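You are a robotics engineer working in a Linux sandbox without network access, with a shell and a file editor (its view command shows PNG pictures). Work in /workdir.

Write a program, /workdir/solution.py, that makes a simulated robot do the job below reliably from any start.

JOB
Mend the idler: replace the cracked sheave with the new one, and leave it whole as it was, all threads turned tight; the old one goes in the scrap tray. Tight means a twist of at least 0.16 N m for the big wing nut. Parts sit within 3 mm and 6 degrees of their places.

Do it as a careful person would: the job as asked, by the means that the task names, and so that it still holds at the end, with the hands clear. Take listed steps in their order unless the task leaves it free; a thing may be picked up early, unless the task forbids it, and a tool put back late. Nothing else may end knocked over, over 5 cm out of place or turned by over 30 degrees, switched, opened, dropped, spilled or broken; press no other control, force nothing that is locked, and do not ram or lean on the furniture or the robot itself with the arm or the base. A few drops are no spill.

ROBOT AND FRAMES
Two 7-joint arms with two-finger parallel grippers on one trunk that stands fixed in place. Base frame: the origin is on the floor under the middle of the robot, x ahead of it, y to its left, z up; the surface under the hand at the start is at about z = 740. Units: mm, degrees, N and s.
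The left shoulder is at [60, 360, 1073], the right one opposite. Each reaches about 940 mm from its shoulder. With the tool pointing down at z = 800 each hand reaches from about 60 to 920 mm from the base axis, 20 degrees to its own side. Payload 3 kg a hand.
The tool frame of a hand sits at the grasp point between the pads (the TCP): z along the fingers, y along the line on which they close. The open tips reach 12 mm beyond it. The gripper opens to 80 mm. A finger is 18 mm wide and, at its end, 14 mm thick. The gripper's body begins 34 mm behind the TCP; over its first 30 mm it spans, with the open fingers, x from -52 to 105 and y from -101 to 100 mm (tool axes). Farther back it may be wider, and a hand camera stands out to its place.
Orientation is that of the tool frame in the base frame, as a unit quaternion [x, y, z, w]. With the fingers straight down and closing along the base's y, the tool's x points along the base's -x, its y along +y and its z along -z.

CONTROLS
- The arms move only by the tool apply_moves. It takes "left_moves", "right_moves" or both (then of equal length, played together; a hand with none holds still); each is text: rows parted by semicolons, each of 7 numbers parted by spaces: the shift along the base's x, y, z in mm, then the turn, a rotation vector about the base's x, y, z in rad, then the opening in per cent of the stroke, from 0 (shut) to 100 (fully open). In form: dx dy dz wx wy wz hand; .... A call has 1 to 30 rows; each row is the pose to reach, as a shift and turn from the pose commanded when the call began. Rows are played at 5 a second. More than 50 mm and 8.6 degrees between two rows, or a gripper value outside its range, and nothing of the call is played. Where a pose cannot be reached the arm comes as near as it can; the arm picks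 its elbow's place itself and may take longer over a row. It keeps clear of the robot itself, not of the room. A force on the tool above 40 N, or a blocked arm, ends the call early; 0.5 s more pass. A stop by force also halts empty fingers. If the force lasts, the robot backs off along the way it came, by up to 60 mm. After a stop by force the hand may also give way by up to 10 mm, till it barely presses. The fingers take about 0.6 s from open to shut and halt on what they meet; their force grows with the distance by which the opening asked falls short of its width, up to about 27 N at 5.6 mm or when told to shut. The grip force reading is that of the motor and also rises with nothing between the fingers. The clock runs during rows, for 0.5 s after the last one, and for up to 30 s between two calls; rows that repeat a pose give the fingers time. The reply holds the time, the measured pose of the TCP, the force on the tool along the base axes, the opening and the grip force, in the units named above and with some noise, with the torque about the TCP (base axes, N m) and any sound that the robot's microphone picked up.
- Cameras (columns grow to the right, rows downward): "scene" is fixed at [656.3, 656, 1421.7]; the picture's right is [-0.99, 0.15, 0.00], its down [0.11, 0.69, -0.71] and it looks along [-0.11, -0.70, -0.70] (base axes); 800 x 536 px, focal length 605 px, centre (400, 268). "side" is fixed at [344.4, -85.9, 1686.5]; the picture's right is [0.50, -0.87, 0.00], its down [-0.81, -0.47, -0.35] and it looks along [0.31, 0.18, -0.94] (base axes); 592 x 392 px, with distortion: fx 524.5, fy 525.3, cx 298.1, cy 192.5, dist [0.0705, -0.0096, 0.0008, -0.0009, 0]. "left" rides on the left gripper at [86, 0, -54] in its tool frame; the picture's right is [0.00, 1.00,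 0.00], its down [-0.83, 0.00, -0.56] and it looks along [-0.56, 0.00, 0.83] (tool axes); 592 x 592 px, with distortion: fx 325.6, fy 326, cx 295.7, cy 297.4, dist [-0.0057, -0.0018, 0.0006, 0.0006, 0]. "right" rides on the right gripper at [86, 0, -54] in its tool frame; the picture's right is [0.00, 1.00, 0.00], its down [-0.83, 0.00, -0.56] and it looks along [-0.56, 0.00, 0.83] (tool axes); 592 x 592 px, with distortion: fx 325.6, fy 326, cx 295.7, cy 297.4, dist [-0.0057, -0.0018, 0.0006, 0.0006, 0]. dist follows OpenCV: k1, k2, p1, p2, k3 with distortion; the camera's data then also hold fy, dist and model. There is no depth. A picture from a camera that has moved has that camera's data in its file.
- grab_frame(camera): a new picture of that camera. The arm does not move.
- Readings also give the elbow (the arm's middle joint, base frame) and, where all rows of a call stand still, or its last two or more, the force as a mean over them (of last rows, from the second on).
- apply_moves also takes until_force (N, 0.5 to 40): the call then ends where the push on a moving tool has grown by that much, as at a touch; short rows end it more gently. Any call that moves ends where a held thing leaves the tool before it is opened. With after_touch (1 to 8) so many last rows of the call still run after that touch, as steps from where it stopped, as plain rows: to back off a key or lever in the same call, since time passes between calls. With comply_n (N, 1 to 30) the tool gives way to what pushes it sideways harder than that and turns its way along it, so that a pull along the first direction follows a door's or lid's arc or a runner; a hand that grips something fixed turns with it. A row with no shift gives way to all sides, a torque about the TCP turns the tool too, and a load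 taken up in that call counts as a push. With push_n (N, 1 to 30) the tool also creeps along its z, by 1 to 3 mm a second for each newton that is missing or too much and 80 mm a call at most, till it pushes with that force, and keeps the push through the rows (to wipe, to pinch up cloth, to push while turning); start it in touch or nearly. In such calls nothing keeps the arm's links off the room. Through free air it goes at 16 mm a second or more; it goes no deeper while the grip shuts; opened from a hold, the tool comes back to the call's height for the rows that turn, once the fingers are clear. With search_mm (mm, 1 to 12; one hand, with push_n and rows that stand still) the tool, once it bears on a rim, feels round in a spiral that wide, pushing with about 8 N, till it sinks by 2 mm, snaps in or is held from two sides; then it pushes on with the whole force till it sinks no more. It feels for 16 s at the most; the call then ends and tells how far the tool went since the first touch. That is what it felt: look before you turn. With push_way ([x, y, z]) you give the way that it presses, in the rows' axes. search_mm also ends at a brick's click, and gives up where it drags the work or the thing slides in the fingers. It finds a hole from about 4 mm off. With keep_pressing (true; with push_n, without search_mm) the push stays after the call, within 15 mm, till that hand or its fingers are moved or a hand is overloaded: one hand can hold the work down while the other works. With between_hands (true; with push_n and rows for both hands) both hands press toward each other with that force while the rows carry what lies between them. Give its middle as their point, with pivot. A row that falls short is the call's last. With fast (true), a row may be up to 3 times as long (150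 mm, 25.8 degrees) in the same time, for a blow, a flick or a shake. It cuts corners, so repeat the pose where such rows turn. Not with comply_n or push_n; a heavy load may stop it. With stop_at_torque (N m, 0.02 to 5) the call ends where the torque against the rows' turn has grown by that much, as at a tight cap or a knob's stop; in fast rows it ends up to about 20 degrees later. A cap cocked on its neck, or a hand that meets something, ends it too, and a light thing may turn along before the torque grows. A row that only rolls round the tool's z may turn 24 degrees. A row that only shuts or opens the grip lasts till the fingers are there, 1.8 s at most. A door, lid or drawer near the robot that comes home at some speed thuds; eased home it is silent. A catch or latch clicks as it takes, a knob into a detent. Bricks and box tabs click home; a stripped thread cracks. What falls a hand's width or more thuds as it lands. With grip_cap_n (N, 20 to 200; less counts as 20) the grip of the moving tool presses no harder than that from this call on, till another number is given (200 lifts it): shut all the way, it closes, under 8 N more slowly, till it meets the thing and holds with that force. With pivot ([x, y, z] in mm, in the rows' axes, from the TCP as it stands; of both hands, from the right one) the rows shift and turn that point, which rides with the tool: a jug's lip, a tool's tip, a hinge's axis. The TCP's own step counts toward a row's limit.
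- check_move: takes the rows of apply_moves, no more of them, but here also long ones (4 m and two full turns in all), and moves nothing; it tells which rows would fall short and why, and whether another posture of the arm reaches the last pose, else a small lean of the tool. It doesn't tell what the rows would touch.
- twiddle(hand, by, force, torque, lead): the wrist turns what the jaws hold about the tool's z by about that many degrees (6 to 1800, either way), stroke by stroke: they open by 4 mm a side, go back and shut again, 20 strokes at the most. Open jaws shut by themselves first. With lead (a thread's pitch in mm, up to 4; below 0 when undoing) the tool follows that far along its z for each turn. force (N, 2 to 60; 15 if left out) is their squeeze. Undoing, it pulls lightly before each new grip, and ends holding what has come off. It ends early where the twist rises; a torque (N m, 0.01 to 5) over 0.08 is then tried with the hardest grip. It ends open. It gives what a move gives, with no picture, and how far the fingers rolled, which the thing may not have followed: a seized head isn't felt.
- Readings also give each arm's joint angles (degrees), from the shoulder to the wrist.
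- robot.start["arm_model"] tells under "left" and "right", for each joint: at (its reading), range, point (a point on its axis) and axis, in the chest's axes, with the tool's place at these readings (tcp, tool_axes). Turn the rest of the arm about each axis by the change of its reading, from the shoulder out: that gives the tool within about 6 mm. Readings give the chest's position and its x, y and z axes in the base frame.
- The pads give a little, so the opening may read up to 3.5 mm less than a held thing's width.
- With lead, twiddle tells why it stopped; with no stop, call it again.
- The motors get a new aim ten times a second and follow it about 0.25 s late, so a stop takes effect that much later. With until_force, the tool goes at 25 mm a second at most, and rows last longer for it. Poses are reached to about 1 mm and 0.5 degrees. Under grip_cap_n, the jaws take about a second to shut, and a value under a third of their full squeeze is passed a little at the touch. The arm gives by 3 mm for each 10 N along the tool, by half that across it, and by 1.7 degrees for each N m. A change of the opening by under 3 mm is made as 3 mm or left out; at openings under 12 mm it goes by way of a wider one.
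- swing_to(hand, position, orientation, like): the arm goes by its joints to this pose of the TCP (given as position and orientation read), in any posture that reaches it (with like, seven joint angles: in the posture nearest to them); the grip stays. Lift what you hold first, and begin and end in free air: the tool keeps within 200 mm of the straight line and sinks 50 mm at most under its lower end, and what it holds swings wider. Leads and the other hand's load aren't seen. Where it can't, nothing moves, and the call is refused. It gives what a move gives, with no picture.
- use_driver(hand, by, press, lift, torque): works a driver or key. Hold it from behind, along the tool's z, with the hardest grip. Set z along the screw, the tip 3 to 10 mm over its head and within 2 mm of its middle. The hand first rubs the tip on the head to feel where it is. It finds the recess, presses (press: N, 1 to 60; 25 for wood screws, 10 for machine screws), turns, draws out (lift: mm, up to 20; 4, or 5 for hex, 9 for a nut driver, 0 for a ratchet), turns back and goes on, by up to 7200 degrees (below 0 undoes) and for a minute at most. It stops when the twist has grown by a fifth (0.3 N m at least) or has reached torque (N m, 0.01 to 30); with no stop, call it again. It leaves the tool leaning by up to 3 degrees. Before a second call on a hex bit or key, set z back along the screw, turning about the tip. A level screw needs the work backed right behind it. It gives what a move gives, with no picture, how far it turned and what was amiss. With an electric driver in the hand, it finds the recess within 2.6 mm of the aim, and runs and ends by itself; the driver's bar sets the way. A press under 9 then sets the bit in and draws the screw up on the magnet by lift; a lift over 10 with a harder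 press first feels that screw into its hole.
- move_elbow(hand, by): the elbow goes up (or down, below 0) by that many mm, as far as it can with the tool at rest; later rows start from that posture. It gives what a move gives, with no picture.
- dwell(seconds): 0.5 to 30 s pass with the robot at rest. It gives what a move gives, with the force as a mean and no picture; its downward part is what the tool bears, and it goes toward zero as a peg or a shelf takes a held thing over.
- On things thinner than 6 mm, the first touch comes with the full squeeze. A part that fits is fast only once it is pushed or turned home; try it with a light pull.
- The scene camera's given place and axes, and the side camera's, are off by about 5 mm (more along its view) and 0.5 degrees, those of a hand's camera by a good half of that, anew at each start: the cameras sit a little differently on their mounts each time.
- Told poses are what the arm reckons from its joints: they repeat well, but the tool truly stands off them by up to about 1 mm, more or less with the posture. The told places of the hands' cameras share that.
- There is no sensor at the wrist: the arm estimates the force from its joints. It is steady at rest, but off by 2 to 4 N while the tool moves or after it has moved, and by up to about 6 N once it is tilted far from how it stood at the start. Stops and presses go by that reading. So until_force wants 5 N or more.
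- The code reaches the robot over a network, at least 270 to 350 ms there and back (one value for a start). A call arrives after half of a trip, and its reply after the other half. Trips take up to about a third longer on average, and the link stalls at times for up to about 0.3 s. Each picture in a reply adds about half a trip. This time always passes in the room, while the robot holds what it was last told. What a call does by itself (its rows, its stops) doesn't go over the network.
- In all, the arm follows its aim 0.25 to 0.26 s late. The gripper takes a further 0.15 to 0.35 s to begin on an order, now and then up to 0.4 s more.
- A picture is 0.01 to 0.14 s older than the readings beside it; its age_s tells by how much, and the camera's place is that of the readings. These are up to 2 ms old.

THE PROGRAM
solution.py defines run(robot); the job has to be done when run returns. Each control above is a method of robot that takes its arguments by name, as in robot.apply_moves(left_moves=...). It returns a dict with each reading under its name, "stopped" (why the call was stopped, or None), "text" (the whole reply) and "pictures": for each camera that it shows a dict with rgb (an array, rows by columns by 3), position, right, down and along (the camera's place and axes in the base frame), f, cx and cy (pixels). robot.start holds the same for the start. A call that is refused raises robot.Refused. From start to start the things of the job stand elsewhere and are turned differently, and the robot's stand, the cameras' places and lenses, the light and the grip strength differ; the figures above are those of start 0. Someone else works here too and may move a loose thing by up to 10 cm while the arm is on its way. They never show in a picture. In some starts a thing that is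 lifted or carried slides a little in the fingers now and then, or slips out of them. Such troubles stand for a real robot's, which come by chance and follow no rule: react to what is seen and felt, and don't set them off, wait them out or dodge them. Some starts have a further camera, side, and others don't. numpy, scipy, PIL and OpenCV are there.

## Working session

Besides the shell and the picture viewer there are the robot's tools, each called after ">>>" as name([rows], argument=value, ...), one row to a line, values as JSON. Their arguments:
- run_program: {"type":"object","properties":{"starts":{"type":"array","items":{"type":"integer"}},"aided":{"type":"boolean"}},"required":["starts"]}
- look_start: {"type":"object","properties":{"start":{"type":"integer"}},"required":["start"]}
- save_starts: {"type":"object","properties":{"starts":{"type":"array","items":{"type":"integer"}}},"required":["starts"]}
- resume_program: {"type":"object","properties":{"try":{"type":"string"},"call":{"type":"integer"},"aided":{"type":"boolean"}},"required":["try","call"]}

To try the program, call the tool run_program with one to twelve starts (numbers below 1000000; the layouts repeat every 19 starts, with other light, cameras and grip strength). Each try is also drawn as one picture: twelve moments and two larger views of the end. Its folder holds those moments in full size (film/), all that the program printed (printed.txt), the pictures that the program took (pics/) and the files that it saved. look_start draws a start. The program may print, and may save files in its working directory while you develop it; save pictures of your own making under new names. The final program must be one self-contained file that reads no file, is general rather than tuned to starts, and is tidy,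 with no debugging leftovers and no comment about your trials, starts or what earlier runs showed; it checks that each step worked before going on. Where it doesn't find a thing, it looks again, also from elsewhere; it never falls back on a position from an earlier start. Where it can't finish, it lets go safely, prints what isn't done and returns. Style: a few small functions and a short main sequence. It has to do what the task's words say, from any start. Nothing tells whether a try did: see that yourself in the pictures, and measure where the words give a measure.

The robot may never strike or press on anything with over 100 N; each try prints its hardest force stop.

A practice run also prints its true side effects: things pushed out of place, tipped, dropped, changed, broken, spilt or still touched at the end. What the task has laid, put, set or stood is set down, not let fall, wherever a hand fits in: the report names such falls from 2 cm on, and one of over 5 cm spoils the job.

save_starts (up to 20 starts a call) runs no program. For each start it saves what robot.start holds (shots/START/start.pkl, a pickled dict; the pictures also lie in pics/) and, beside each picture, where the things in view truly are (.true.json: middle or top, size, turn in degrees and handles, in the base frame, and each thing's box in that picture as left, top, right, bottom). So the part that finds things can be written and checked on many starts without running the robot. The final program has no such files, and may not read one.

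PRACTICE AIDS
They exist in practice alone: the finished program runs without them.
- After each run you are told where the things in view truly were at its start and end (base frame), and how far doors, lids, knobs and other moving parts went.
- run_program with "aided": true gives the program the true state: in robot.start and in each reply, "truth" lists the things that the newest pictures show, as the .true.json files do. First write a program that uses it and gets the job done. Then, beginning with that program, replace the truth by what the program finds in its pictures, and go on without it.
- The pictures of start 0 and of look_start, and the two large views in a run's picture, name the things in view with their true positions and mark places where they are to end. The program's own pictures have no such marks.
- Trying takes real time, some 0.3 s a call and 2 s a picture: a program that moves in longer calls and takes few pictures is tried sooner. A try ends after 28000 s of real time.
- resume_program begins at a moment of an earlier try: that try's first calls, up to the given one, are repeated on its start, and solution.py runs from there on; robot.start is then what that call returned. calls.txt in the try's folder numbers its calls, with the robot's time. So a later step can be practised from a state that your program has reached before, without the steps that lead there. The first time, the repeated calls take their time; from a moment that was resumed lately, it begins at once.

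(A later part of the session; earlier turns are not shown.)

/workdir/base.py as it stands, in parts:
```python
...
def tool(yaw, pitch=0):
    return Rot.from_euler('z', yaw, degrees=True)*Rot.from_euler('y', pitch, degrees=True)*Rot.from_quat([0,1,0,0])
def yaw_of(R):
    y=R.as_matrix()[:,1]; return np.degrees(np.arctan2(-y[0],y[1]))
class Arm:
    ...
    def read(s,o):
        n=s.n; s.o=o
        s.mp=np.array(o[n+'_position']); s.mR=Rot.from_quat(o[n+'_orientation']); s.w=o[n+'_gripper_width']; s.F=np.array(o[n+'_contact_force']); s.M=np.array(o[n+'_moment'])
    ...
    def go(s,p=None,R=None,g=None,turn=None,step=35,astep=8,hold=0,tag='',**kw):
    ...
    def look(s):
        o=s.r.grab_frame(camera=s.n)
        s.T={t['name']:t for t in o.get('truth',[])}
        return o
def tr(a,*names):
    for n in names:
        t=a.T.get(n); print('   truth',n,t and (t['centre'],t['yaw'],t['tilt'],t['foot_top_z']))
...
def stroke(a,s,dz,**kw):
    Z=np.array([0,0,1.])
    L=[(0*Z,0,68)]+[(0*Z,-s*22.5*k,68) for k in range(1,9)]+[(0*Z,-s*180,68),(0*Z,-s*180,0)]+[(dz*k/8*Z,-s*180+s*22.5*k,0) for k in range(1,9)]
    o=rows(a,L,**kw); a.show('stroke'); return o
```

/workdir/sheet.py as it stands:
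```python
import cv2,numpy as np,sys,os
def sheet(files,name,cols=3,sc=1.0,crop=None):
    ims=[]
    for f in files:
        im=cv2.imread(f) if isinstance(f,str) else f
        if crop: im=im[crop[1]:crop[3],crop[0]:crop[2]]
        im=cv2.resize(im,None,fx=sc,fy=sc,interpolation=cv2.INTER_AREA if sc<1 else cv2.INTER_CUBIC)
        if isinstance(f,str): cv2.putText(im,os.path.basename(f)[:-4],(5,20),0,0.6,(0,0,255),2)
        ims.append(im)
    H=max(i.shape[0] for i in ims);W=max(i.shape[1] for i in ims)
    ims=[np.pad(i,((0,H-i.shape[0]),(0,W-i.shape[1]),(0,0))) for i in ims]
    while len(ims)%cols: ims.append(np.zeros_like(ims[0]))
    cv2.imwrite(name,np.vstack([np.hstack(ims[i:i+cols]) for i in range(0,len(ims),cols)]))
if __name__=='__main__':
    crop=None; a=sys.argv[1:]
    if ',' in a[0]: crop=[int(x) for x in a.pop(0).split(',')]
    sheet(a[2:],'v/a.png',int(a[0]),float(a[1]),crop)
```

View /workdir/v/a.png

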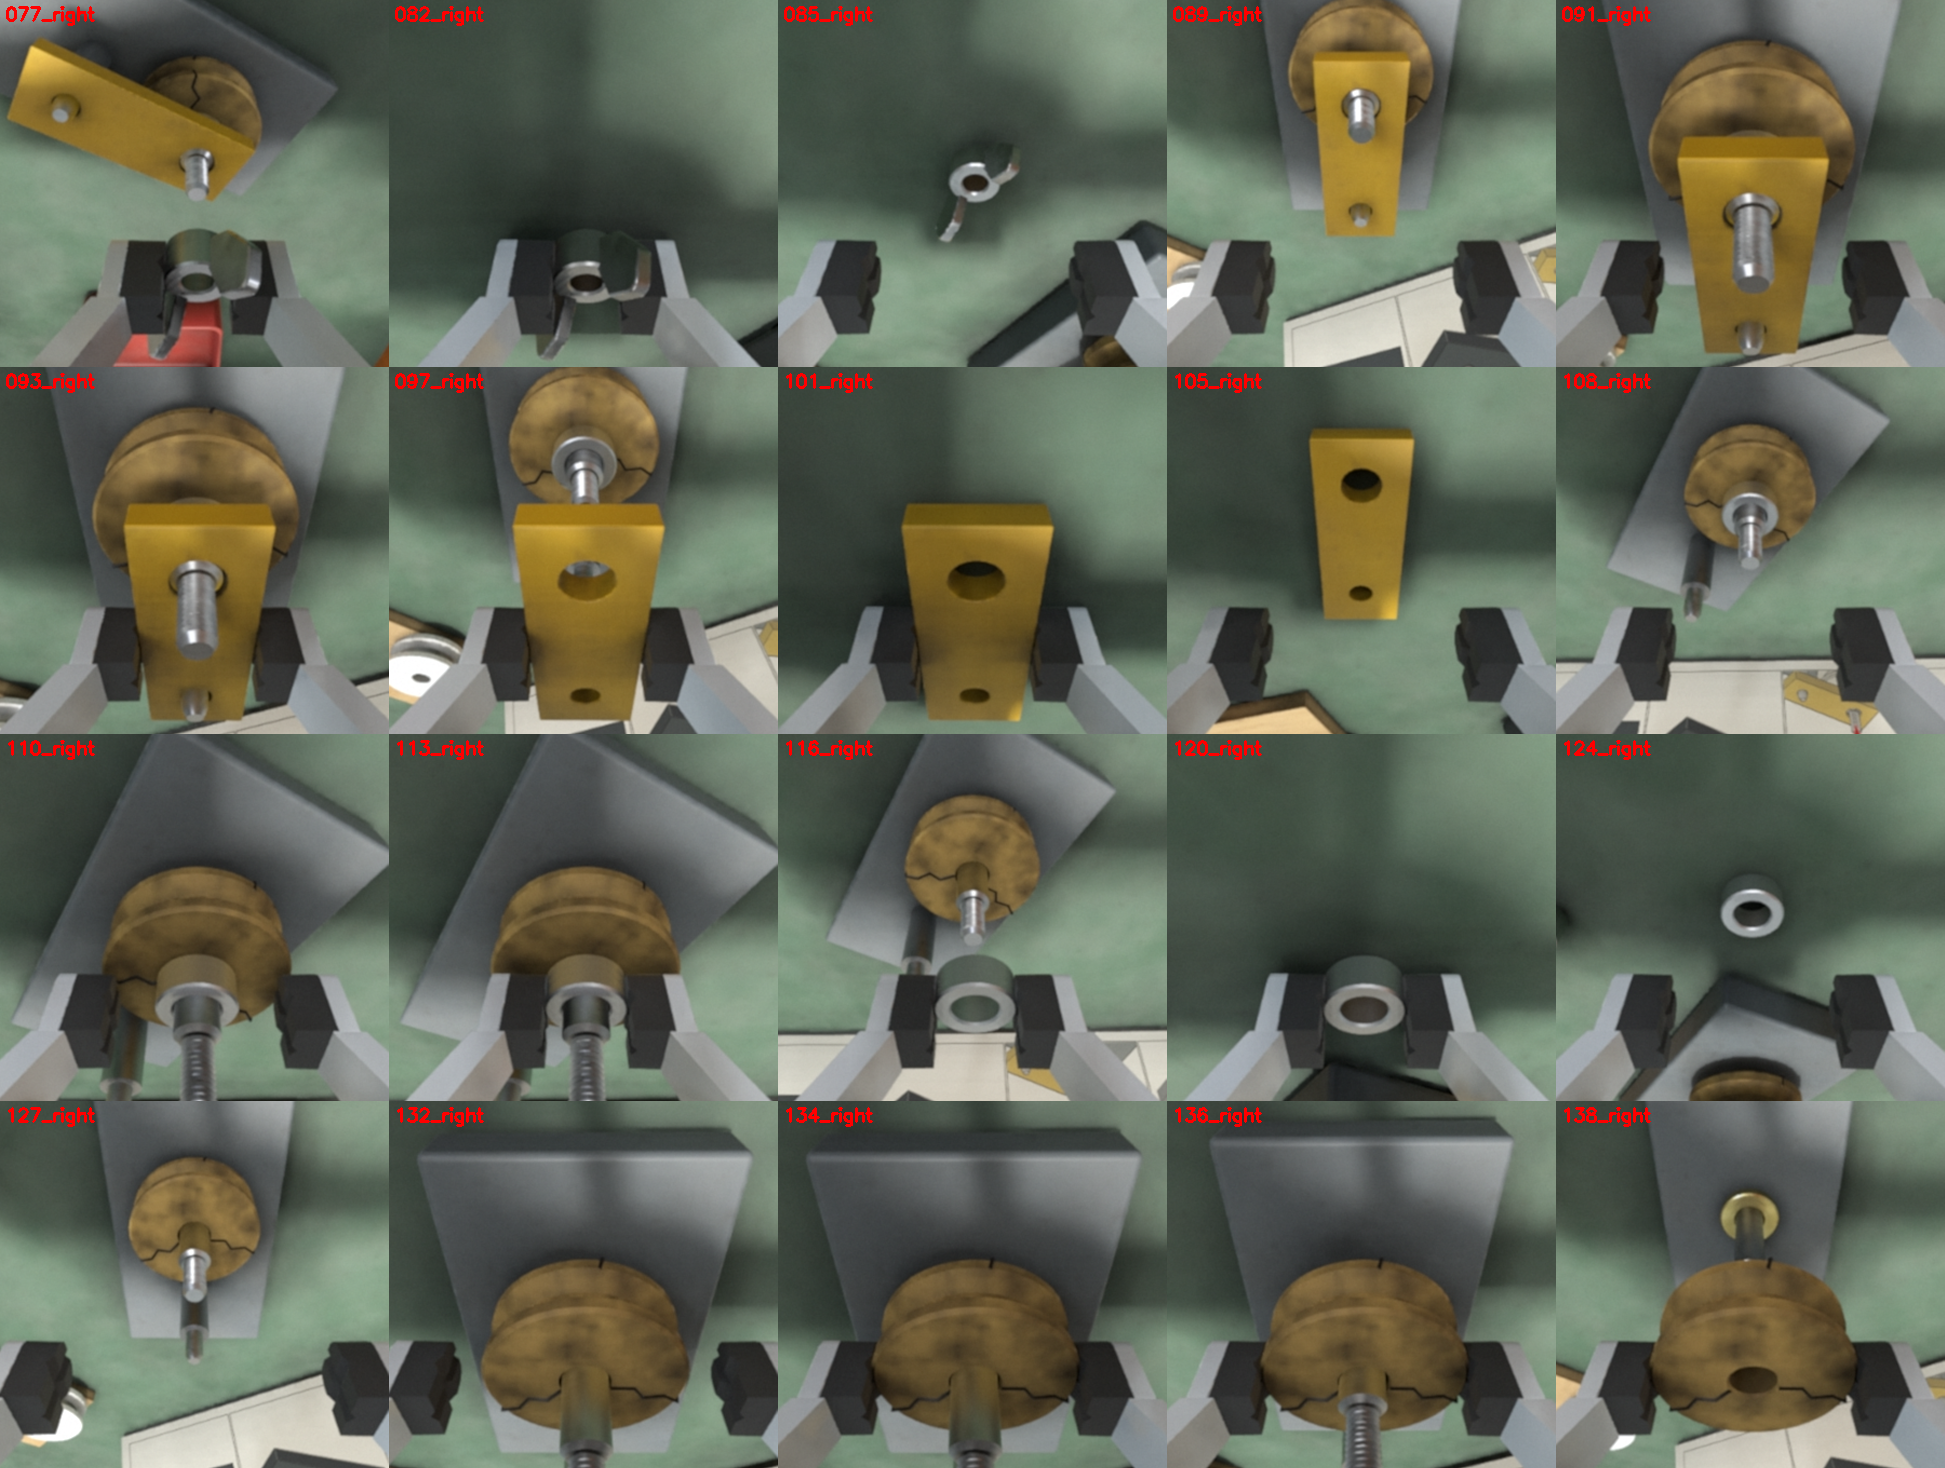

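```bash
cd /workdir; cat runs/005_start0/calls.txt | tail -6; cat > solution.py <<'EOF'
exec(open('/workdir/base.py').read())
def run(robot):
    a=Arm(robot,'right'); a.p=np.array([616,8,845.]); a.R=tool(-30); a.g=0
    S=np.array([616,8.]); u=np.array([np.cos(np.radians(-30)),np.sin(np.radians(-30))]); G=S+24.5*u
    def pick(p,z,yaw,g,name):
        a.go([*p,850],tool(yaw),g=g); a.look(); a.go([*p,z],hold=1); a.go(g=0); a.go([*p,850]); a.look(); tr(a,name)
    a.go([520,95,845],tool(0)); a.go([520,95,766]); a.go([520,95,755],until_force=6); a.go(g=90); a.go([520,95,850]); 
    a.go([*S,850],tool(-30)); a.look()
    pick([719,-180],771,0,95,'sheave')
    a.go([*S,850],tool(-30)); a.look()
    for off in (2.5,1.8,1.2):
        a.go([S[0]+off,S[1],832]); o=a.go([S[0]+off,S[1],782],until_force=8,step=10,tag='ins %.1f'%off); a.look(); tr(a,'sheave')
        if a.mp[2]<790: break
    a.go(g=90); a.go([*S,850]); a.look(); tr(a,'sheave')
    pick([510,10],754,0,55,'idler spacer')
    a.go([*S,850],tool(0)); a.look()
    for off in (2.0,1.4,0.8):
        a.go([S[0]+off,S[1],832]); o=a.go([S[0]+off,S[1],792],until_force=8,step=10,tag='ins %.1f'%off); a.look(); tr(a,'idler spacer')
        if a.mp[2]<799: break
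    a.go(g=55); a.go([*S,850]); a.look(); tr(a,'idler spacer')
    pick([530,-160],753.5,0,65,'yellow cable guard')
    a.go([*G,850],tool(-30)); a.look()
    for off in (2.0,1.4,0.8):
        a.go([G[0]+off,G[1],833]); o=a.go([G[0]+off,G[1],802],until_force=8,step=10,tag='ins %.1f'%off); a.look(); tr(a,'yellow cable guard')
        if a.mp[2]<807: break
    a.go(g=65); a.go([*G,850]); a.look(); tr(a,'yellow cable guard')
    pick([520,-70],754,-34,68,'big wing nut')
    a.go([*S,850],tool(105)); a.look()
    a.go([*S,833]); a.go([*S,815],until_force=6,step=5,tag='nut on'); a.look(); tr(a,'big wing nut')
EOF
```

```text
109 177.9 s grab_frame
110 179.3 s apply_moves
111 179.7 s grab_frame
112 181.7 s apply_moves
113 182.7 s apply_moves
114 183.0 s grab_frame
```

>>> resume_program(try="005_start0", call=110, aided=true)

```text
start 0: the program ran to its end; ended at 273 s after 75 calls; force stops 0; side effects: idler foot is still touched; picture: runs/006_start0/film.png
truly, at the start (base frame, mm): idler foot middle [635.0, -3.0, 778.0], turned -30.0 degrees; sheave middle [719.0, -180.0, 759.0], turned 37.0 degrees; idler spacer middle [616.0, 8.0, 787.0], turned -30.0 degrees; yellow cable guard middle [637.0, -5.0, 796.0], turned -30.0 degrees; big wing nut middle [616.0, 8.0, 811.0], turned -30.0 degrees; cracked sheave middle [616.0, 8.0, 773.0], turned -30.0 degrees; scrap tray top [650.0, 255.0, 744.0], turned -90.0 degrees; sheave board middle [708.0, -218.0, 748.0], turned -69.0 degrees; scrap tray middle [650.0, 255.0, 755.0], turned -90.0 degrees; idler leaflet middle [865.0, 36.0, 885.0], turned -88.0 degrees
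truly, at the end (base frame, mm): idler foot middle [635.0, -3.0, 778.0], turned -30.0 degrees; sheave middle [616.0, 8.0, 773.0], turned 4.0 degrees; idler spacer middle [616.0, 8.0, 787.0], turned -28.0 degrees; yellow cable guard middle [638.0, -4.0, 796.0], turned -30.0 degrees; big wing nut middle [545.0, -37.0, 748.0], turned -25.0 degrees; cracked sheave middle [520.0, 95.0, 749.0], turned 0.0 degrees; scrap tray top [650.0, 255.0, 744.0], turned -90.0 degrees; idler leaflet middle [865.0, 36.0, 885.0], turned -88.0 degrees; sheave board middle [708.0, -218.0, 748.0], turned -69.0 degrees; scrap tray middle [650.0, 255.0, 755.0], turned -90.0 degrees
yaw -30.0 w 29.3 gf 26.9 F [-1.1  1.8 -1.3] M [-0.26 -0.07 -0.11] J [33.0, 42.1, -1.6, 95.9, 1.2, 42.0, 61.0] ["stopped in row 4 (right hand): the force on the tool changed by as much as was asked; the commanded pose now lies on the row's line, as far along as the tool got"]
   truth yellow cable guard ([638.0, -4.0, 806.0], -30.0, 3, [800.0, 813.0])
 t 251.6 [637.4  -4.9 833. ] yaw -30.0 w 29.3 gf 27.2 F [-0.7  1.  -1.6] M [-0.11 -0.11 -0.18] J [33.1, 40.0, -1.6, 96.7, 1.2, 43.4, 61.0] []
ins 0.8 t 253.7 [637.9  -4.4 805.2] yaw -29.8 w 29.3 gf 27.0 F [-1.9  0.9  5.7] M [-0.14  0.18 -0.06] J [32.8, 43.1, -1.4, 95.7, 1.4, 41.2, 60.6] []
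   truth yellow cable guard ([638.0, -4.0, 796.0], -30.0, 1, [791.0, 801.0])
 t 255.8 [638.   -4.5 804.8] yaw -29.8 w 52.4 gf 0.0 F [0.  2.6 0.3] M [-0.24 -0.01 -0.14] J [32.8, 43.2, -1.3, 95.7, 1.4, 41.2, 60.5] []
 t 257.0 [637.1  -5.  849.5] yaw -29.8 w 52.4 gf 0.0 F [-0.9  2.6 -0.4] M [-0.28 -0.02  0.  ] J [32.9, 38.2, -1.5, 96.9, 1.3, 45.1, 60.6] []
   truth yellow cable guard ([638.0, -4.0, 796.0], -30.0, 1, [791.0, 800.0])
 t 259.3 [519.5 -70.  850.4] yaw -34.0 w 55.3 gf 0.1 F [-1.1  1.5  1. ] M [-0.19 -0.18 -0.04] J [34.7, 19.9, -2.3, 128.7, 1.6, 31.4, 65.2] []
 t 261.4 [520.1 -70.2 754.1] yaw -34.0 w 55.3 gf 0.1 F [-1.4  1.3 -0.8] M [-0.09 -0.05 -0.07] J [34.1, 33.4, -1.6, 125.8, 2.5, 20.8, 64.4] []
 t 263.3 [520.1 -70.3 754.2] yaw -34.0 w 17.3 gf 27.1 F [-1.4  1.5 -1. ] M [-0.1  -0.05 -0.08] J [34.0, 33.4, -1.6, 125.8, 2.5, 20.8, 64.4] []
 t 264.6 [519.1 -70.5 850.3] yaw -34.0 w 0.0 gf 21.0 F [-1.   1.9 -2.6] M [-0.19  0.01 -0.19] J [34.8, 19.8, -2.5, 128.9, 1.6, 31.3, 65.1] ['stopped in row 3 (right hand): the held thing left the tool; the commanded pose is now the measured one']
   truth big wing nut ([545.0, -37.0, 748.0], -25.0, 122, [734.0, 761.0])
 t 269.5 [615.8   8.4 849.9] yaw 105.2 w 0.0 gf 20.3 F [-1.3  1.5 -0.7] M [-0.19 -0.1  -0.12] J [14.3, 38.9, 21.6, 99.3, -19.4, 45.5, -59.8] []
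 t 271.0 [616.2   7.9 833.3] yaw 104.9 w 0.0 gf 20.7 F [-2.3  1.   0.9] M [-0.25 -0.21 -0.05] J [14.8, 40.6, 20.9, 99.1, -20.1, 44.0, -59.1] []
nut on t 272.5 [615.7   7.8 827.8] yaw 104.9 w 0.0 gf 20.2 F [-1.7  0.4  1.2] M [-0.21 -0.05 -0.05] J [14.9, 41.1, 20.8, 99.1, -20.3, 43.5, -59.0] ["stopped in row 3 (right hand): the force on the tool changed by as much as was asked; the commanded pose now lies on the row's line, as far along as the tool got"]
   truth big wing nut ([545.0, -37.0, 748.0], -25.0, 122, [734.0, 761.0])
```

```bash
cd /workdir; R=$(ls -d runs/* | tail -1); cut -c1-190 $R/printed.txt | sed 's/ J \[[^]]*\]//' | grep -v '^ t '; ls $R/pics/*.png | tr '\n' ' '
```

```text
   truth sheave ([719.0, -180.0, 838.0], 37.0, 0, [829.0, 847.0])
ins 2.5 t 202.5 [618.2   8.2 820.6] yaw -30.0 w 53.1 gf 27.6 F [-0.8  0.7  0.9] M [-0.16 -0.11 -0.01] ["stopped in row 2 (right hand): the force o
   truth sheave ([618.0, 8.0, 809.0], 7.0, 0, [800.0, 818.0])
ins 1.8 t 205.7 [618.1   7.9 820.3] yaw -30.0 w 53.1 gf 27.0 F [-0.2  0.8  0.7] M [-0.06  0.03 -0.01] ["stopped in row 2 (right hand): the force o
   truth sheave ([618.0, 8.0, 809.0], 7.0, 1, [799.0, 818.0])
ins 1.2 t 209.1 [616.6   8.  819.4] yaw -30.0 w 53.1 gf 27.2 F [-2.3  1.7  0.6] M [-0.17 -0.16 -0.05] ["stopped in row 2 (right hand): the force o
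   truth sheave ([617.0, 8.0, 808.0], 7.0, 1, [798.0, 818.0])
   truth sheave ([616.0, 8.0, 773.0], 4.0, 0, [764.0, 782.0])
   truth idler spacer ([509.0, 10.0, 841.0], -30.0, 0, [836.0, 846.0])
ins 2.0 t 225.4 [618.3   8.  812.8] yaw 0.1 w 21.2 gf 26.6 F [-0.9  2.4  0. ] M [-0.29  0.   -0.06] ["stopped in row 3 (right hand): the force on 
   truth idler spacer ([618.0, 8.0, 804.0], -29.0, 5, [798.0, 811.0])
ins 1.4 t 229.6 [617.1   7.9 795.5] yaw 0.1 w 21.2 gf 27.3 F [-1.   1.8  0.7] M [-0.14 -0.03 -0.14] ["stopped in row 4 (right hand): the force on 
   truth idler spacer ([616.0, 8.0, 787.0], -29.0, 1, [782.0, 792.0])
   truth idler spacer ([616.0, 8.0, 787.0], -29.0, 0, [782.0, 792.0])
   truth yellow cable guard ([530.0, -160.0, 841.0], 0.0, 0, [837.0, 845.0])
ins 2.0 t 246.4 [639.4  -4.1 817. ] yaw -30.0 w 29.3 gf 27.2 F [-2.   0.6 -1.4] M [-0.06 -0.11 -0.11] ["stopped in row 4 (right hand): the force o
   truth yellow cable guard ([639.0, -4.0, 808.0], -30.0, 2, [803.0, 814.0])
ins 1.4 t 249.9 [638.8  -4.  815.2] yaw -30.0 w 29.3 gf 26.9 F [-1.1  1.8 -1.3] M [-0.26 -0.07 -0.11] ["stopped in row 4 (right hand): the force o
   truth yellow cable guard ([638.0, -4.0, 806.0], -30.0, 3, [800.0, 813.0])
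ins 0.8 t 253.7 [637.9  -4.4 805.2] yaw -29.8 w 29.3 gf 27.0 F [-1.9  0.9  5.7] M [-0.14  0.18 -0.06] []
   truth yellow cable guard ([638.0, -4.0, 796.0], -30.0, 1, [791.0, 801.0])
   truth yellow cable guard ([638.0, -4.0, 796.0], -30.0, 1, [791.0, 800.0])
   truth big wing nut ([545.0, -37.0, 748.0], -25.0, 122, [734.0, 761.0])
nut on t 272.5 [615.7   7.8 827.8] yaw 104.9 w 0.0 gf 20.2 F [-1.7  0.4  1.2] M [-0.21 -0.05 -0.05] ["stopped in row 3 (right hand): the force 
   truth big wing nut ([545.0, -37.0, 748.0], -25.0, 122, [734.0, 761.0])
runs/006_start0/pics/147_right.png runs/006_start0/pics/149_right.png runs/006_start0/pics/154_right.png runs/006_start0/pics/156_right.png runs/006_start0/pics/159_right.png runs/006_start0/pics/163_right.png runs/006_start0/pics/166_right.png runs/006_start0/pics/169_right.png runs/006_start0/pics/171_right.png runs/006_start0/pics/176_right.png runs/006_start0/pics/178_right.png runs/006_start0/pics/181_right.png runs/006_start0/pics/185_right.png runs/006_start0/pics/188_right.png runs/006_start0/pics/190_right.png runs/006_start0/pics/194_right.png runs/006_start0/pics/197_right.png runs/006_start0/pics/200_right.png runs/006_start0/pics/203_right.png runs/006_start0/pics/206_right.png runs/006_start0/pics/210_right.png runs/006_start0/pics/212_right.png runs/006_start0/pics/216_right.png runs/006_start0/pics/219_right.png runs/006_start0/pics/222_right.png 
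```

```bash
cd /workdir; P=runs/006_start0/pics; python3 sheet.py 120,160,480,520 5 1.08 $P/{147,149,154,156,159,166,178,181,185,200,203,210,212,216,219}_right.png
```

```text
(no output)
```

View /workdir/v/a.png

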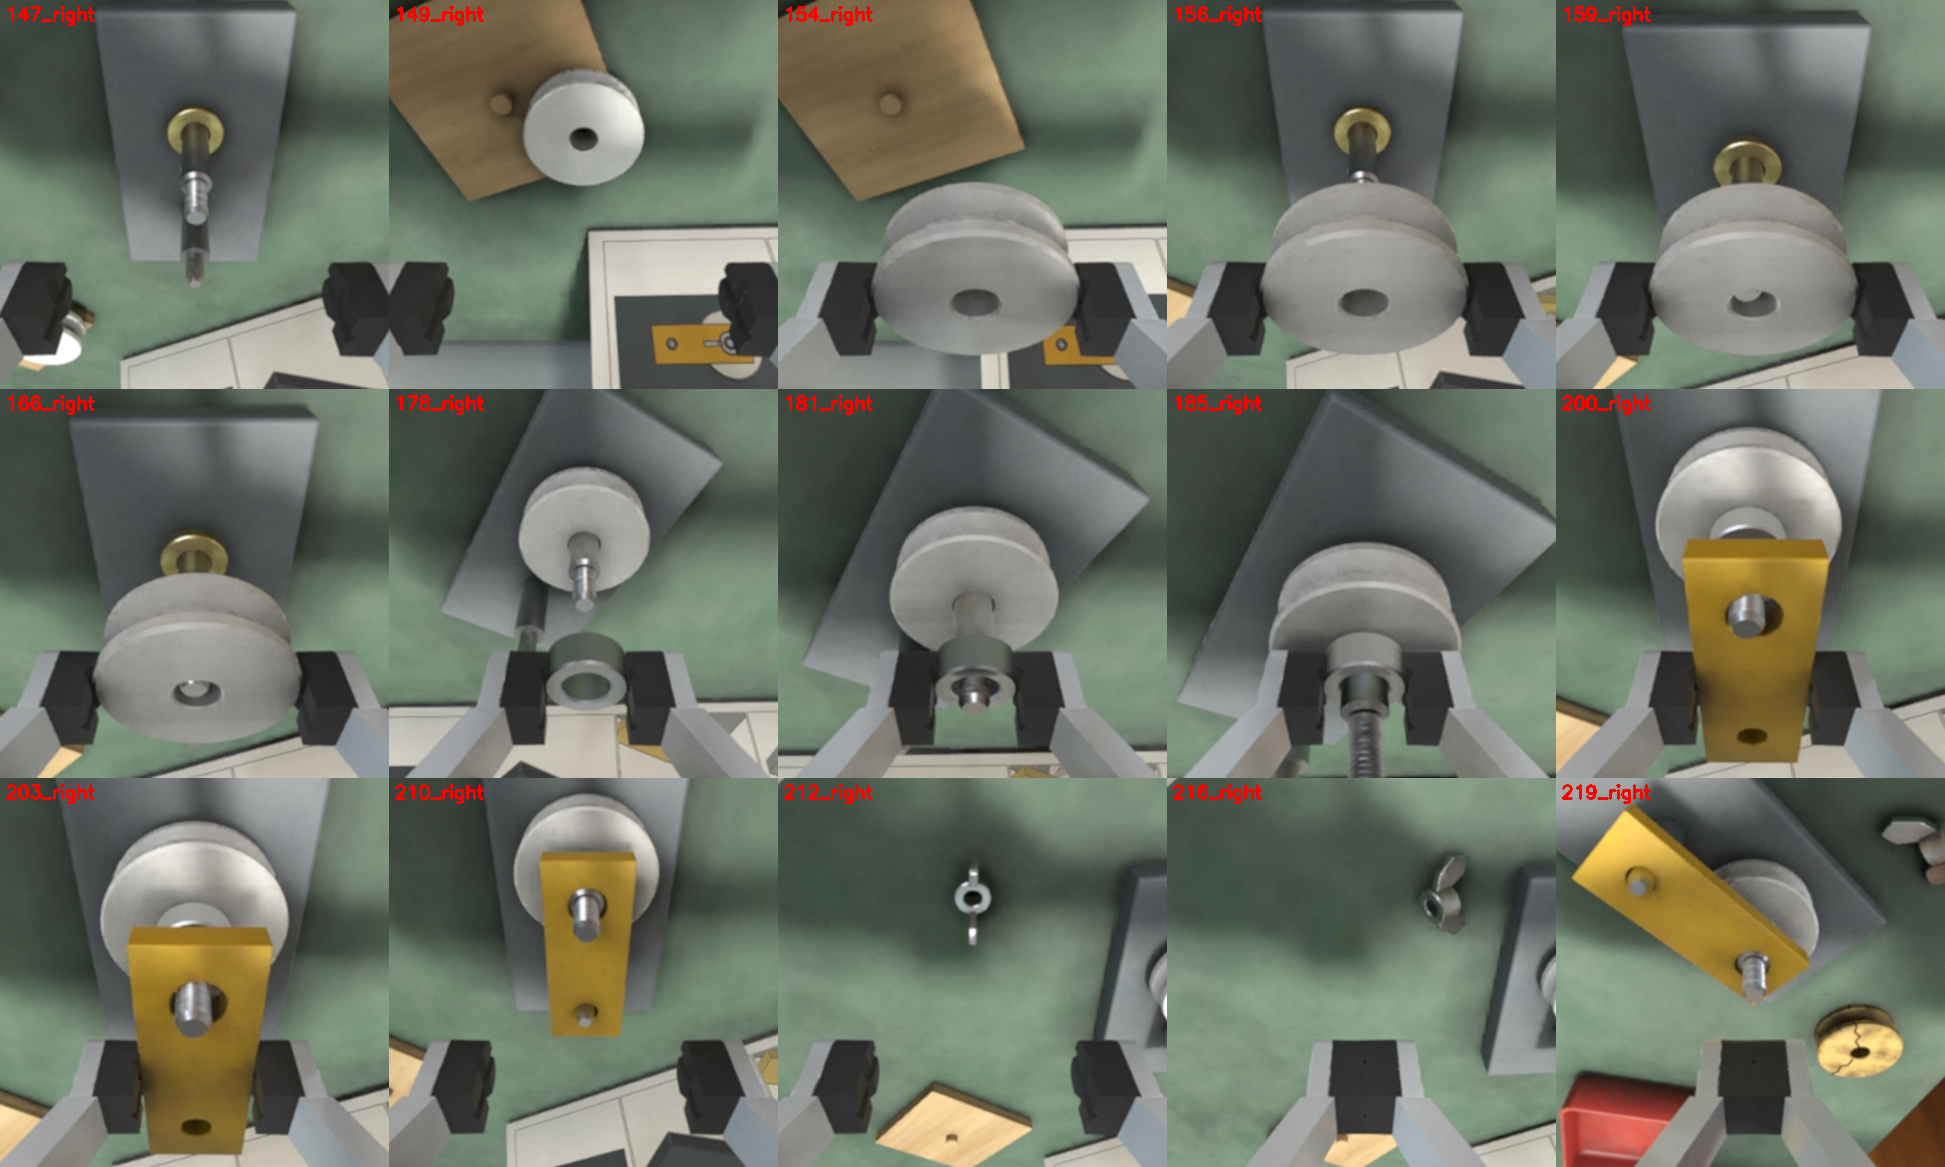

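```bash
cd /workdir; cat runs/006_start0/calls.txt | tail -14; cat > solution.py <<'EOF'
exec(open('/workdir/base.py').read())
def run(robot):
    a=Arm(robot,'right'); a.p=np.array([520,-70,850.]); a.R=tool(-34); a.g=68
    S=np.array([616,8.])
    a.go([520,-70,754],hold=1); a.go(g=0); a.look()
    o=a.go([520,-70,850],step=8); a.look(); tr(a,'big wing nut')
    if o['stopped']: return
    a.go([*S,850],tool(105)); a.look()
    a.go([*S,833]); a.go([*S,815],until_force=6,step=5,tag='nut on'); a.look(); tr(a,'big wing nut')
    z=a.mp[2]
    a.go([*S,z-1.5],turn=-180,astep=22.5,tag='first'); a.look(); tr(a,'big wing nut')
    a.go(a.p+[0,0,3.5],hold=1,tag='pull'); a.go(a.p-[0,0,2.5])
    for k in range(10):
        o=stroke(a,-1,-0.625,stop_at_torque=0.25)
        if k%3==0 or o['stopped']: a.look(); tr(a,'big wing nut')
        if o['stopped']: break
EOF
```

```text
172 255.8 s apply_moves
173 257.0 s apply_moves
174 257.4 s grab_frame
175 259.3 s apply_moves
176 259.6 s grab_frame
177 261.4 s apply_moves
178 263.3 s apply_moves
179 264.6 s apply_moves
180 264.9 s grab_frame
181 269.5 s apply_moves
182 269.8 s grab_frame
183 271.0 s apply_moves
184 272.5 s apply_moves
185 272.8 s grab_frame
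```

>>> resume_program(try="006_start0", call=176, aided=true)

```text
start 0: the program ran to its end; ended at 348 s after 28 calls; force stops 0; side effects: idler nut is still touched; picture: runs/007_start0/film.png
truly, at the start (base frame, mm): idler foot middle [635.0, -3.0, 778.0], turned -30.0 degrees; sheave middle [719.0, -180.0, 759.0], turned 37.0 degrees; idler spacer middle [616.0, 8.0, 787.0], turned -30.0 degrees; yellow cable guard middle [637.0, -5.0, 796.0], turned -30.0 degrees; big wing nut middle [616.0, 8.0, 811.0], turned -30.0 degrees; cracked sheave middle [616.0, 8.0, 773.0], turned -30.0 degrees; scrap tray top [650.0, 255.0, 744.0], turned -90.0 degrees; sheave board middle [708.0, -218.0, 748.0], turned -69.0 degrees; scrap tray middle [650.0, 255.0, 755.0], turned -90.0 degrees; idler leaflet middle [865.0, 36.0, 885.0], turned -88.0 degrees
truly, at the end (base frame, mm): idler foot middle [635.0, -3.0, 778.0], turned -30.0 degrees; sheave middle [616.0, 8.0, 773.0], turned 4.0 degrees; idler spacer middle [616.0, 8.0, 787.0], turned -29.0 degrees; yellow cable guard middle [638.0, -4.0, 796.0], turned -30.0 degrees; big wing nut middle [616.0, 8.0, 812.0], turned -74.0 degrees; cracked sheave middle [520.0, 95.0, 749.0], turned 0.0 degrees; scrap tray top [650.0, 255.0, 744.0], turned -90.0 degrees; idler leaflet middle [865.0, 36.0, 885.0], turned -88.0 degrees; sheave board middle [708.0, -218.0, 748.0], turned -69.0 degrees; scrap tray middle [650.0, 255.0, 755.0], turned -90.0 degrees
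force on the tool changed by as much as was asked; the commanded pose now lies on the row's line, as far along as the tool got"]
   truth big wing nut ([616.0, 8.0, 819.0], 106.0, 0, [808.0, 830.0])
first t 278.1 [615.6   7.5 821.4] yaw -74.5 w 17.3 gf 26.8 F [-0.8  1.1  2. ] M [-0.26  0.04 -0.11] J [45.2, 40.3, -12.9, 99.5, 12.4, 41.4, 100.5] []
   truth big wing nut ([616.0, 8.0, 818.0], -74.0, 0, [807.0, 829.0])
pull t 279.8 [615.6   7.5 821.4] yaw -74.3 w 17.3 gf 27.6 F [ 2.6  3.5 -5.5] M [-0.23 -0.02 -0.11] J [45.1, 40.3, -12.8, 99.6, 12.4, 41.4, 100.3] []
 t 280.9 [615.6   7.5 821.4] yaw -74.8 w 17.3 gf 27.1 F [ 0.   1.5 -0.6] M [-0.27  0.04 -0.05] J [45.2, 40.3, -12.8, 99.5, 12.4, 41.4, 100.7] []
stroke t 288.0 [615.9   7.5 820.5] yaw -75.1 w 17.3 gf 26.8 F [-2.4  1.2  0.4] M [-0.12 -0.23 -0.13] J [44.7, 40.3, -12.3, 99.6, 12.4, 41.2, 101.0] []
   truth big wing nut ([616.0, 8.0, 818.0], 106.0, 0, [806.0, 829.0])
stroke t 294.7 [615.8   8.2 820.3] yaw -75.3 w 17.3 gf 26.7 F [-6.   0.4 -0.1] M [-0.17 -0.15 -0.11] J [44.4, 40.4, -12.0, 99.4, 12.0, 41.3, 101.4] []
stroke t 302.3 [615.9   7.4 819.8] yaw -75.3 w 17.3 gf 27.2 F [-3.1  0.4  1.1] M [ 0.07 -0.24 -0.02] J [44.2, 40.4, -11.8, 99.5, 11.7, 41.3, 101.5] []
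stroke t 308.2 [615.7   8.4 818.8] yaw -75.3 w 17.3 gf 27.6 F [-5.3 -1.6  0.2] M [ 0.06 -0.21 -0.05] J [43.9, 40.5, -11.5, 99.3, 11.8, 41.3, 101.6] []
   truth big wing nut ([616.0, 8.0, 816.0], -74.0, 0, [805.0, 827.0])
stroke t 314.9 [615.7   7.9 818.5] yaw -75.5 w 17.3 gf 27.4 F [-3.3  1.4 -0.5] M [-0.12 -0.23 -0.05] J [44.1, 40.5, -11.6, 99.5, 11.5, 40.8, 101.9] []
stroke t 321.0 [615.9   7.8 818.1] yaw -75.3 w 17.3 gf 27.0 F [-0.8  0.2 -0.1] M [-0.06 -0.1   0.02] J [43.7, 40.5, -11.3, 99.5, 11.6, 41.0, 101.5] []
stroke t 327.4 [615.8   8.2 817.2] yaw -75.3 w 17.3 gf 27.0 F [-2.2  0.9  0.7] M [-0.02 -0.16 -0.1 ] J [43.9, 40.7, -11.5, 99.3, 11.3, 41.0, 101.9] []
   truth big wing nut ([616.0, 8.0, 814.0], 106.0, 0, [803.0, 825.0])
stroke t 335.1 [615.9   8.  816.2] yaw -75.3 w 17.3 gf 27.1 F [ 0.2  1.5 -1.7] M [-0.25  0.09 -0.04] J [43.7, 40.7, -11.2, 99.4, 11.6, 40.8, 101.7] []
stroke t 341.3 [616.1   7.5 815.8] yaw -75.2 w 17.3 gf 26.6 F [0.2 1.3 0.4] M [-0.18  0.06 -0.11] J [43.6, 40.8, -11.2, 99.2, 11.4, 41.2, 101.7] []
stroke t 347.8 [616.2   7.8 815.4] yaw -75.0 w 17.3 gf 27.6 F [-1.3 -0.5 -0.4] M [ 0.    0.07 -0.04] J [43.7, 40.8, -11.2, 99.4, 11.2, 40.8, 101.8] []
   truth big wing nut ([616.0, 8.0, 812.0], -74.0, 0, [801.0, 823.0])
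```

```bash
cd /workdir; R=$(ls -d runs/* | tail -1); cut -c1-290 $R/printed.txt | sed 's/ J \[[^]]*\]//' ; ls $R/pics/*.png | tr '\n' ' '
```

```text
 t 261.4 [520.4 -70.1 754.2] yaw -34.0 w 55.3 gf 0.0 F [-1.3  1.2 -1.5] M [-0.08 -0.02 -0.05] []
 t 263.3 [520.3 -70.  754.3] yaw -34.0 w 17.3 gf 26.2 F [-1.3  1.2 -1.4] M [-0.07  0.01 -0.08] []
 t 267.0 [519.6 -70.4 850.1] yaw -34.0 w 17.3 gf 26.5 F [ 0.1  2.1 -3.5] M [-0.27  0.08  0.  ] []
   truth big wing nut ([520.0, -70.0, 847.0], -34.0, 0, [836.0, 858.0])
 t 271.9 [616.2   7.6 850.4] yaw 104.5 w 17.3 gf 26.7 F [-1.9  1.1 -1.3] M [-0.15 -0.16 -0.07] []
 t 273.5 [616.3   8.1 833. ] yaw 105.0 w 17.3 gf 26.8 F [-1.7  1.1  0.7] M [-0.07 -0.12 -0.06] []
nut on t 275.1 [615.8   7.8 821.9] yaw 105.0 w 17.3 gf 26.9 F [-0.7  2.7  0.8] M [-0.14 -0.01 -0.07] ["stopped in row 4 (right hand): the force on the tool changed by as much as was asked; the commanded pose now lies on the row's line, as far 
   truth big wing nut ([616.0, 8.0, 819.0], 106.0, 0, [808.0, 830.0])
first t 278.1 [615.6   7.5 821.4] yaw -74.5 w 17.3 gf 26.8 F [-0.8  1.1  2. ] M [-0.26  0.04 -0.11] []
   truth big wing nut ([616.0, 8.0, 818.0], -74.0, 0, [807.0, 829.0])
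pull t 279.8 [615.6   7.5 821.4] yaw -74.3 w 17.3 gf 27.6 F [ 2.6  3.5 -5.5] M [-0.23 -0.02 -0.11] []
 t 280.9 [615.6   7.5 821.4] yaw -74.8 w 17.3 gf 27.1 F [ 0.   1.5 -0.6] M [-0.27  0.04 -0.05] []
stroke t 288.0 [615.9   7.5 820.5] yaw -75.1 w 17.3 gf 26.8 F [-2.4  1.2  0.4] M [-0.12 -0.23 -0.13] []
   truth big wing nut ([616.0, 8.0, 818.0], 106.0, 0, [806.0, 829.0])
stroke t 294.7 [615.8   8.2 820.3] yaw -75.3 w 17.3 gf 26.7 F [-6.   0.4 -0.1] M [-0.17 -0.15 -0.11] []
stroke t 302.3 [615.9   7.4 819.8] yaw -75.3 w 17.3 gf 27.2 F [-3.1  0.4  1.1] M [ 0.07 -0.24 -0.02] []
stroke t 308.2 [615.7   8.4 818.8] yaw -75.3 w 17.3 gf 27.6 F [-5.3 -1.6  0.2] M [ 0.06 -0.21 -0.05] []
   truth big wing nut ([616.0, 8.0, 816.0], -74.0, 0, [805.0, 827.0])
stroke t 314.9 [615.7   7.9 818.5] yaw -75.5 w 17.3 gf 27.4 F [-3.3  1.4 -0.5] M [-0.12 -0.23 -0.05] []
stroke t 321.0 [615.9   7.8 818.1] yaw -75.3 w 17.3 gf 27.0 F [-0.8  0.2 -0.1] M [-0.06 -0.1   0.02] []
stroke t 327.4 [615.8   8.2 817.2] yaw -75.3 w 17.3 gf 27.0 F [-2.2  0.9  0.7] M [-0.02 -0.16 -0.1 ] []
   truth big wing nut ([616.0, 8.0, 814.0], 106.0, 0, [803.0, 825.0])
stroke t 335.1 [615.9   8.  816.2] yaw -75.3 w 17.3 gf 27.1 F [ 0.2  1.5 -1.7] M [-0.25  0.09 -0.04] []
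stroke t 341.3 [616.1   7.5 815.8] yaw -75.2 w 17.3 gf 26.6 F [0.2 1.3 0.4] M [-0.18  0.06 -0.11] []
stroke t 347.8 [616.2   7.8 815.4] yaw -75.0 w 17.3 gf 27.6 F [-1.3 -0.5 -0.4] M [ 0.    0.07 -0.04] []
   truth big wing nut ([616.0, 8.0, 812.0], -74.0, 0, [801.0, 823.0])
runs/007_start0/pics/213_right.png runs/007_start0/pics/217_right.png runs/007_start0/pics/219_right.png runs/007_start0/pics/221_right.png runs/007_start0/pics/224_right.png runs/007_start0/pics/227_right.png runs/007_start0/pics/231_right.png runs/007_start0/pics/236_right.png runs/007_start0/pics/241_right.png runs/007_start0/pics/246_right.png 
```

```bash
cd /workdir; tail -2 runs/007_start0/calls.txt; cat > solution.py <<'EOF'
exec(open('/workdir/base.py').read())
def run(robot):
    a=Arm(robot,'right'); a.p=np.array([616,8,815.2]); a.R=tool(-75); a.g=0
    for k in range(4):
        o=stroke(a,-1,-0.4,stop_at_torque=0.25)
        a.look(); tr(a,'big wing nut','idler foot')
        if o['stopped']: break
    a.go(g=68); a.go(R=tool(yaw_of(a.mR)+ (180 if yaw_of(a.mR)<-50 else 0)),turn=180 if yaw_of(a.mR)<-50 else 0,astep=22.5); a.go(g=0)
    for k in range(22):
        o=a.go(turn=-4,hold=2,tag='t%d'%k)
        if k%2: a.look(); tr(a,'big wing nut','idler foot')
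        if abs(a.M[2])>1.2: break
EOF
```

```text
203 347.8 s apply_moves
204 348.1 s grab_frame
```

>>> resume_program(try="007_start0", call=203, aided=true)

```text
start 0: the program ran to its end; ended at 417 s after 44 calls; force stops 1, the hardest at 47 N; side effects: none; picture: runs/008_start0/film.png
truly, at the start (base frame, mm): idler foot middle [635.0, -3.0, 778.0], turned -30.0 degrees; sheave middle [719.0, -180.0, 759.0], turned 37.0 degrees; idler spacer middle [616.0, 8.0, 787.0], turned -30.0 degrees; yellow cable guard middle [637.0, -5.0, 796.0], turned -30.0 degrees; big wing nut middle [616.0, 8.0, 811.0], turned -30.0 degrees; cracked sheave middle [616.0, 8.0, 773.0], turned -30.0 degrees; scrap tray top [650.0, 255.0, 744.0], turned -90.0 degrees; sheave board middle [708.0, -218.0, 748.0], turned -69.0 degrees; scrap tray middle [650.0, 255.0, 755.0], turned -90.0 degrees; idler leaflet middle [865.0, 36.0, 885.0], turned -88.0 degrees
truly, at the end (base frame, mm): idler foot middle [677.0, 34.0, 778.0], turned -51.0 degrees; sheave middle [663.0, 51.0, 773.0], turned 10.0 degrees; idler spacer middle [663.0, 51.0, 787.0], turned -4.0 degrees; yellow cable guard middle [679.0, 32.0, 796.0], turned -53.0 degrees; big wing nut middle [518.0, -71.0, 751.0], turned -35.0 degrees; cracked sheave middle [520.0, 95.0, 749.0], turned 0.0 degrees; scrap tray top [650.0, 255.0, 744.0], turned -90.0 degrees; idler leaflet middle [865.0, 36.0, 885.0], turned -88.0 degrees; sheave board middle [708.0, -218.0, 748.0], turned -69.0 degrees; scrap tray middle [650.0, 255.0, 755.0], turned -90.0 degrees
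.6 785.3] yaw 53.4 w 0.0 gf 21.0 F [-0.2 -0.1 -0.6] M [-0.04  0.09 -0.09] J [21.5, 44.3, 12.9, 98.8, -15.2, 38.4, -10.6] ['stops so far: 1, the hardest at 47 N']
t13 t 402.8 [615.5   6.  785.4] yaw 49.0 w 0.0 gf 20.7 F [-0.8 -0.2  0.1] M [ 0.04 -0.03 -0.04] J [22.2, 44.2, 12.1, 98.7, -14.3, 38.5, -6.9] ['stops so far: 1, the hardest at 47 N']
   truth big wing nut ([518.0, -71.0, 751.0], -35.0, 0, [740.0, 762.0])
   truth idler foot ([677.0, 34.0, 778.0], -51.0, 0, [740.0, 816.0])
t14 t 404.7 [615.6   5.7 785.3] yaw 45.2 w 0.0 gf 21.1 F [-0.9  0.5 -0.1] M [ 0.   -0.08 -0.08] J [22.9, 44.1, 11.4, 98.7, -13.4, 38.4, -3.5] ['stops so far: 1, the hardest at 47 N']
t15 t 406.1 [615.3   6.2 785.3] yaw 41.5 w 0.0 gf 21.5 F [0.  0.4 0.5] M [-0.03 -0.03 -0.11] J [23.6, 44.1, 10.7, 98.7, -12.6, 38.4, -0.1] ['stops so far: 1, the hardest at 47 N']
   truth big wing nut ([518.0, -71.0, 751.0], -35.0, 0, [740.0, 762.0])
   truth idler foot ([677.0, 34.0, 778.0], -51.0, 0, [740.0, 816.0])
t16 t 408.1 [615.4   6.  785.1] yaw 37.3 w 0.0 gf 20.9 F [-0.2  0.2  0.5] M [-0.09  0.01 -0.06] J [24.3, 44.0, 9.9, 98.7, -11.7, 38.3, 3.4] ['stops so far: 1, the hardest at 47 N']
t17 t 409.5 [615.5   5.9 785.3] yaw 33.4 w 0.0 gf 21.2 F [-0.1  0.6 -1. ] M [-0.13  0.    0.02] J [25.0, 43.9, 9.2, 98.7, -10.9, 38.3, 6.9] ['stops so far: 1, the hardest at 47 N']
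   truth big wing nut ([518.0, -71.0, 751.0], -35.0, 0, [740.0, 762.0])
   truth idler foot ([677.0, 34.0, 778.0], -51.0, 0, [740.0, 816.0])
t18 t 411.4 [615.3   6.1 785.1] yaw 29.2 w 0.0 gf 21.1 F [ 0.9  0.5 -0.6] M [-0.03  0.09 -0.09] J [25.7, 43.9, 8.4, 98.7, -10.0, 38.2, 10.4] ['stops so far: 1, the hardest at 47 N']
t19 t 412.9 [615.9   6.4 785.4] yaw 25.1 w 0.0 gf 21.0 F [-0.2  0.5 -2.2] M [-0.06 -0.03 -0.11] J [26.4, 43.9, 7.7, 98.5, -9.1, 38.3, 13.9] ['stops so far: 1, the hardest at 47 N']
   truth big wing nut ([518.0, -71.0, 751.0], -35.0, 0, [740.0, 762.0])
   truth idler foot ([677.0, 34.0, 778.0], -51.0, 0, [740.0, 816.0])
t20 t 414.8 [615.6   6.5 785.4] yaw 21.1 w 0.0 gf 21.0 F [ 0.5  1.2 -0.7] M [-0.07  0.03 -0.07] J [27.1, 43.8, 6.9, 98.5, -8.2, 38.3, 17.4] ['stops so far: 1, the hardest at 47 N']
t21 t 416.2 [615.7   6.3 785.4] yaw 17.1 w 0.0 gf 21.5 F [-1.4  1.7 -0.7] M [-0.16 -0.07  0.  ] J [27.7, 43.8, 6.2, 98.6, -7.4, 38.3, 20.8] ['stops so far: 1, the hardest at 47 N']
   truth big wing nut ([518.0, -71.0, 751.0], -35.0, 0, [740.0, 762.0])
   truth idler foot ([677.0, 34.0, 778.0], -51.0, 0, [740.0, 816.0])
```

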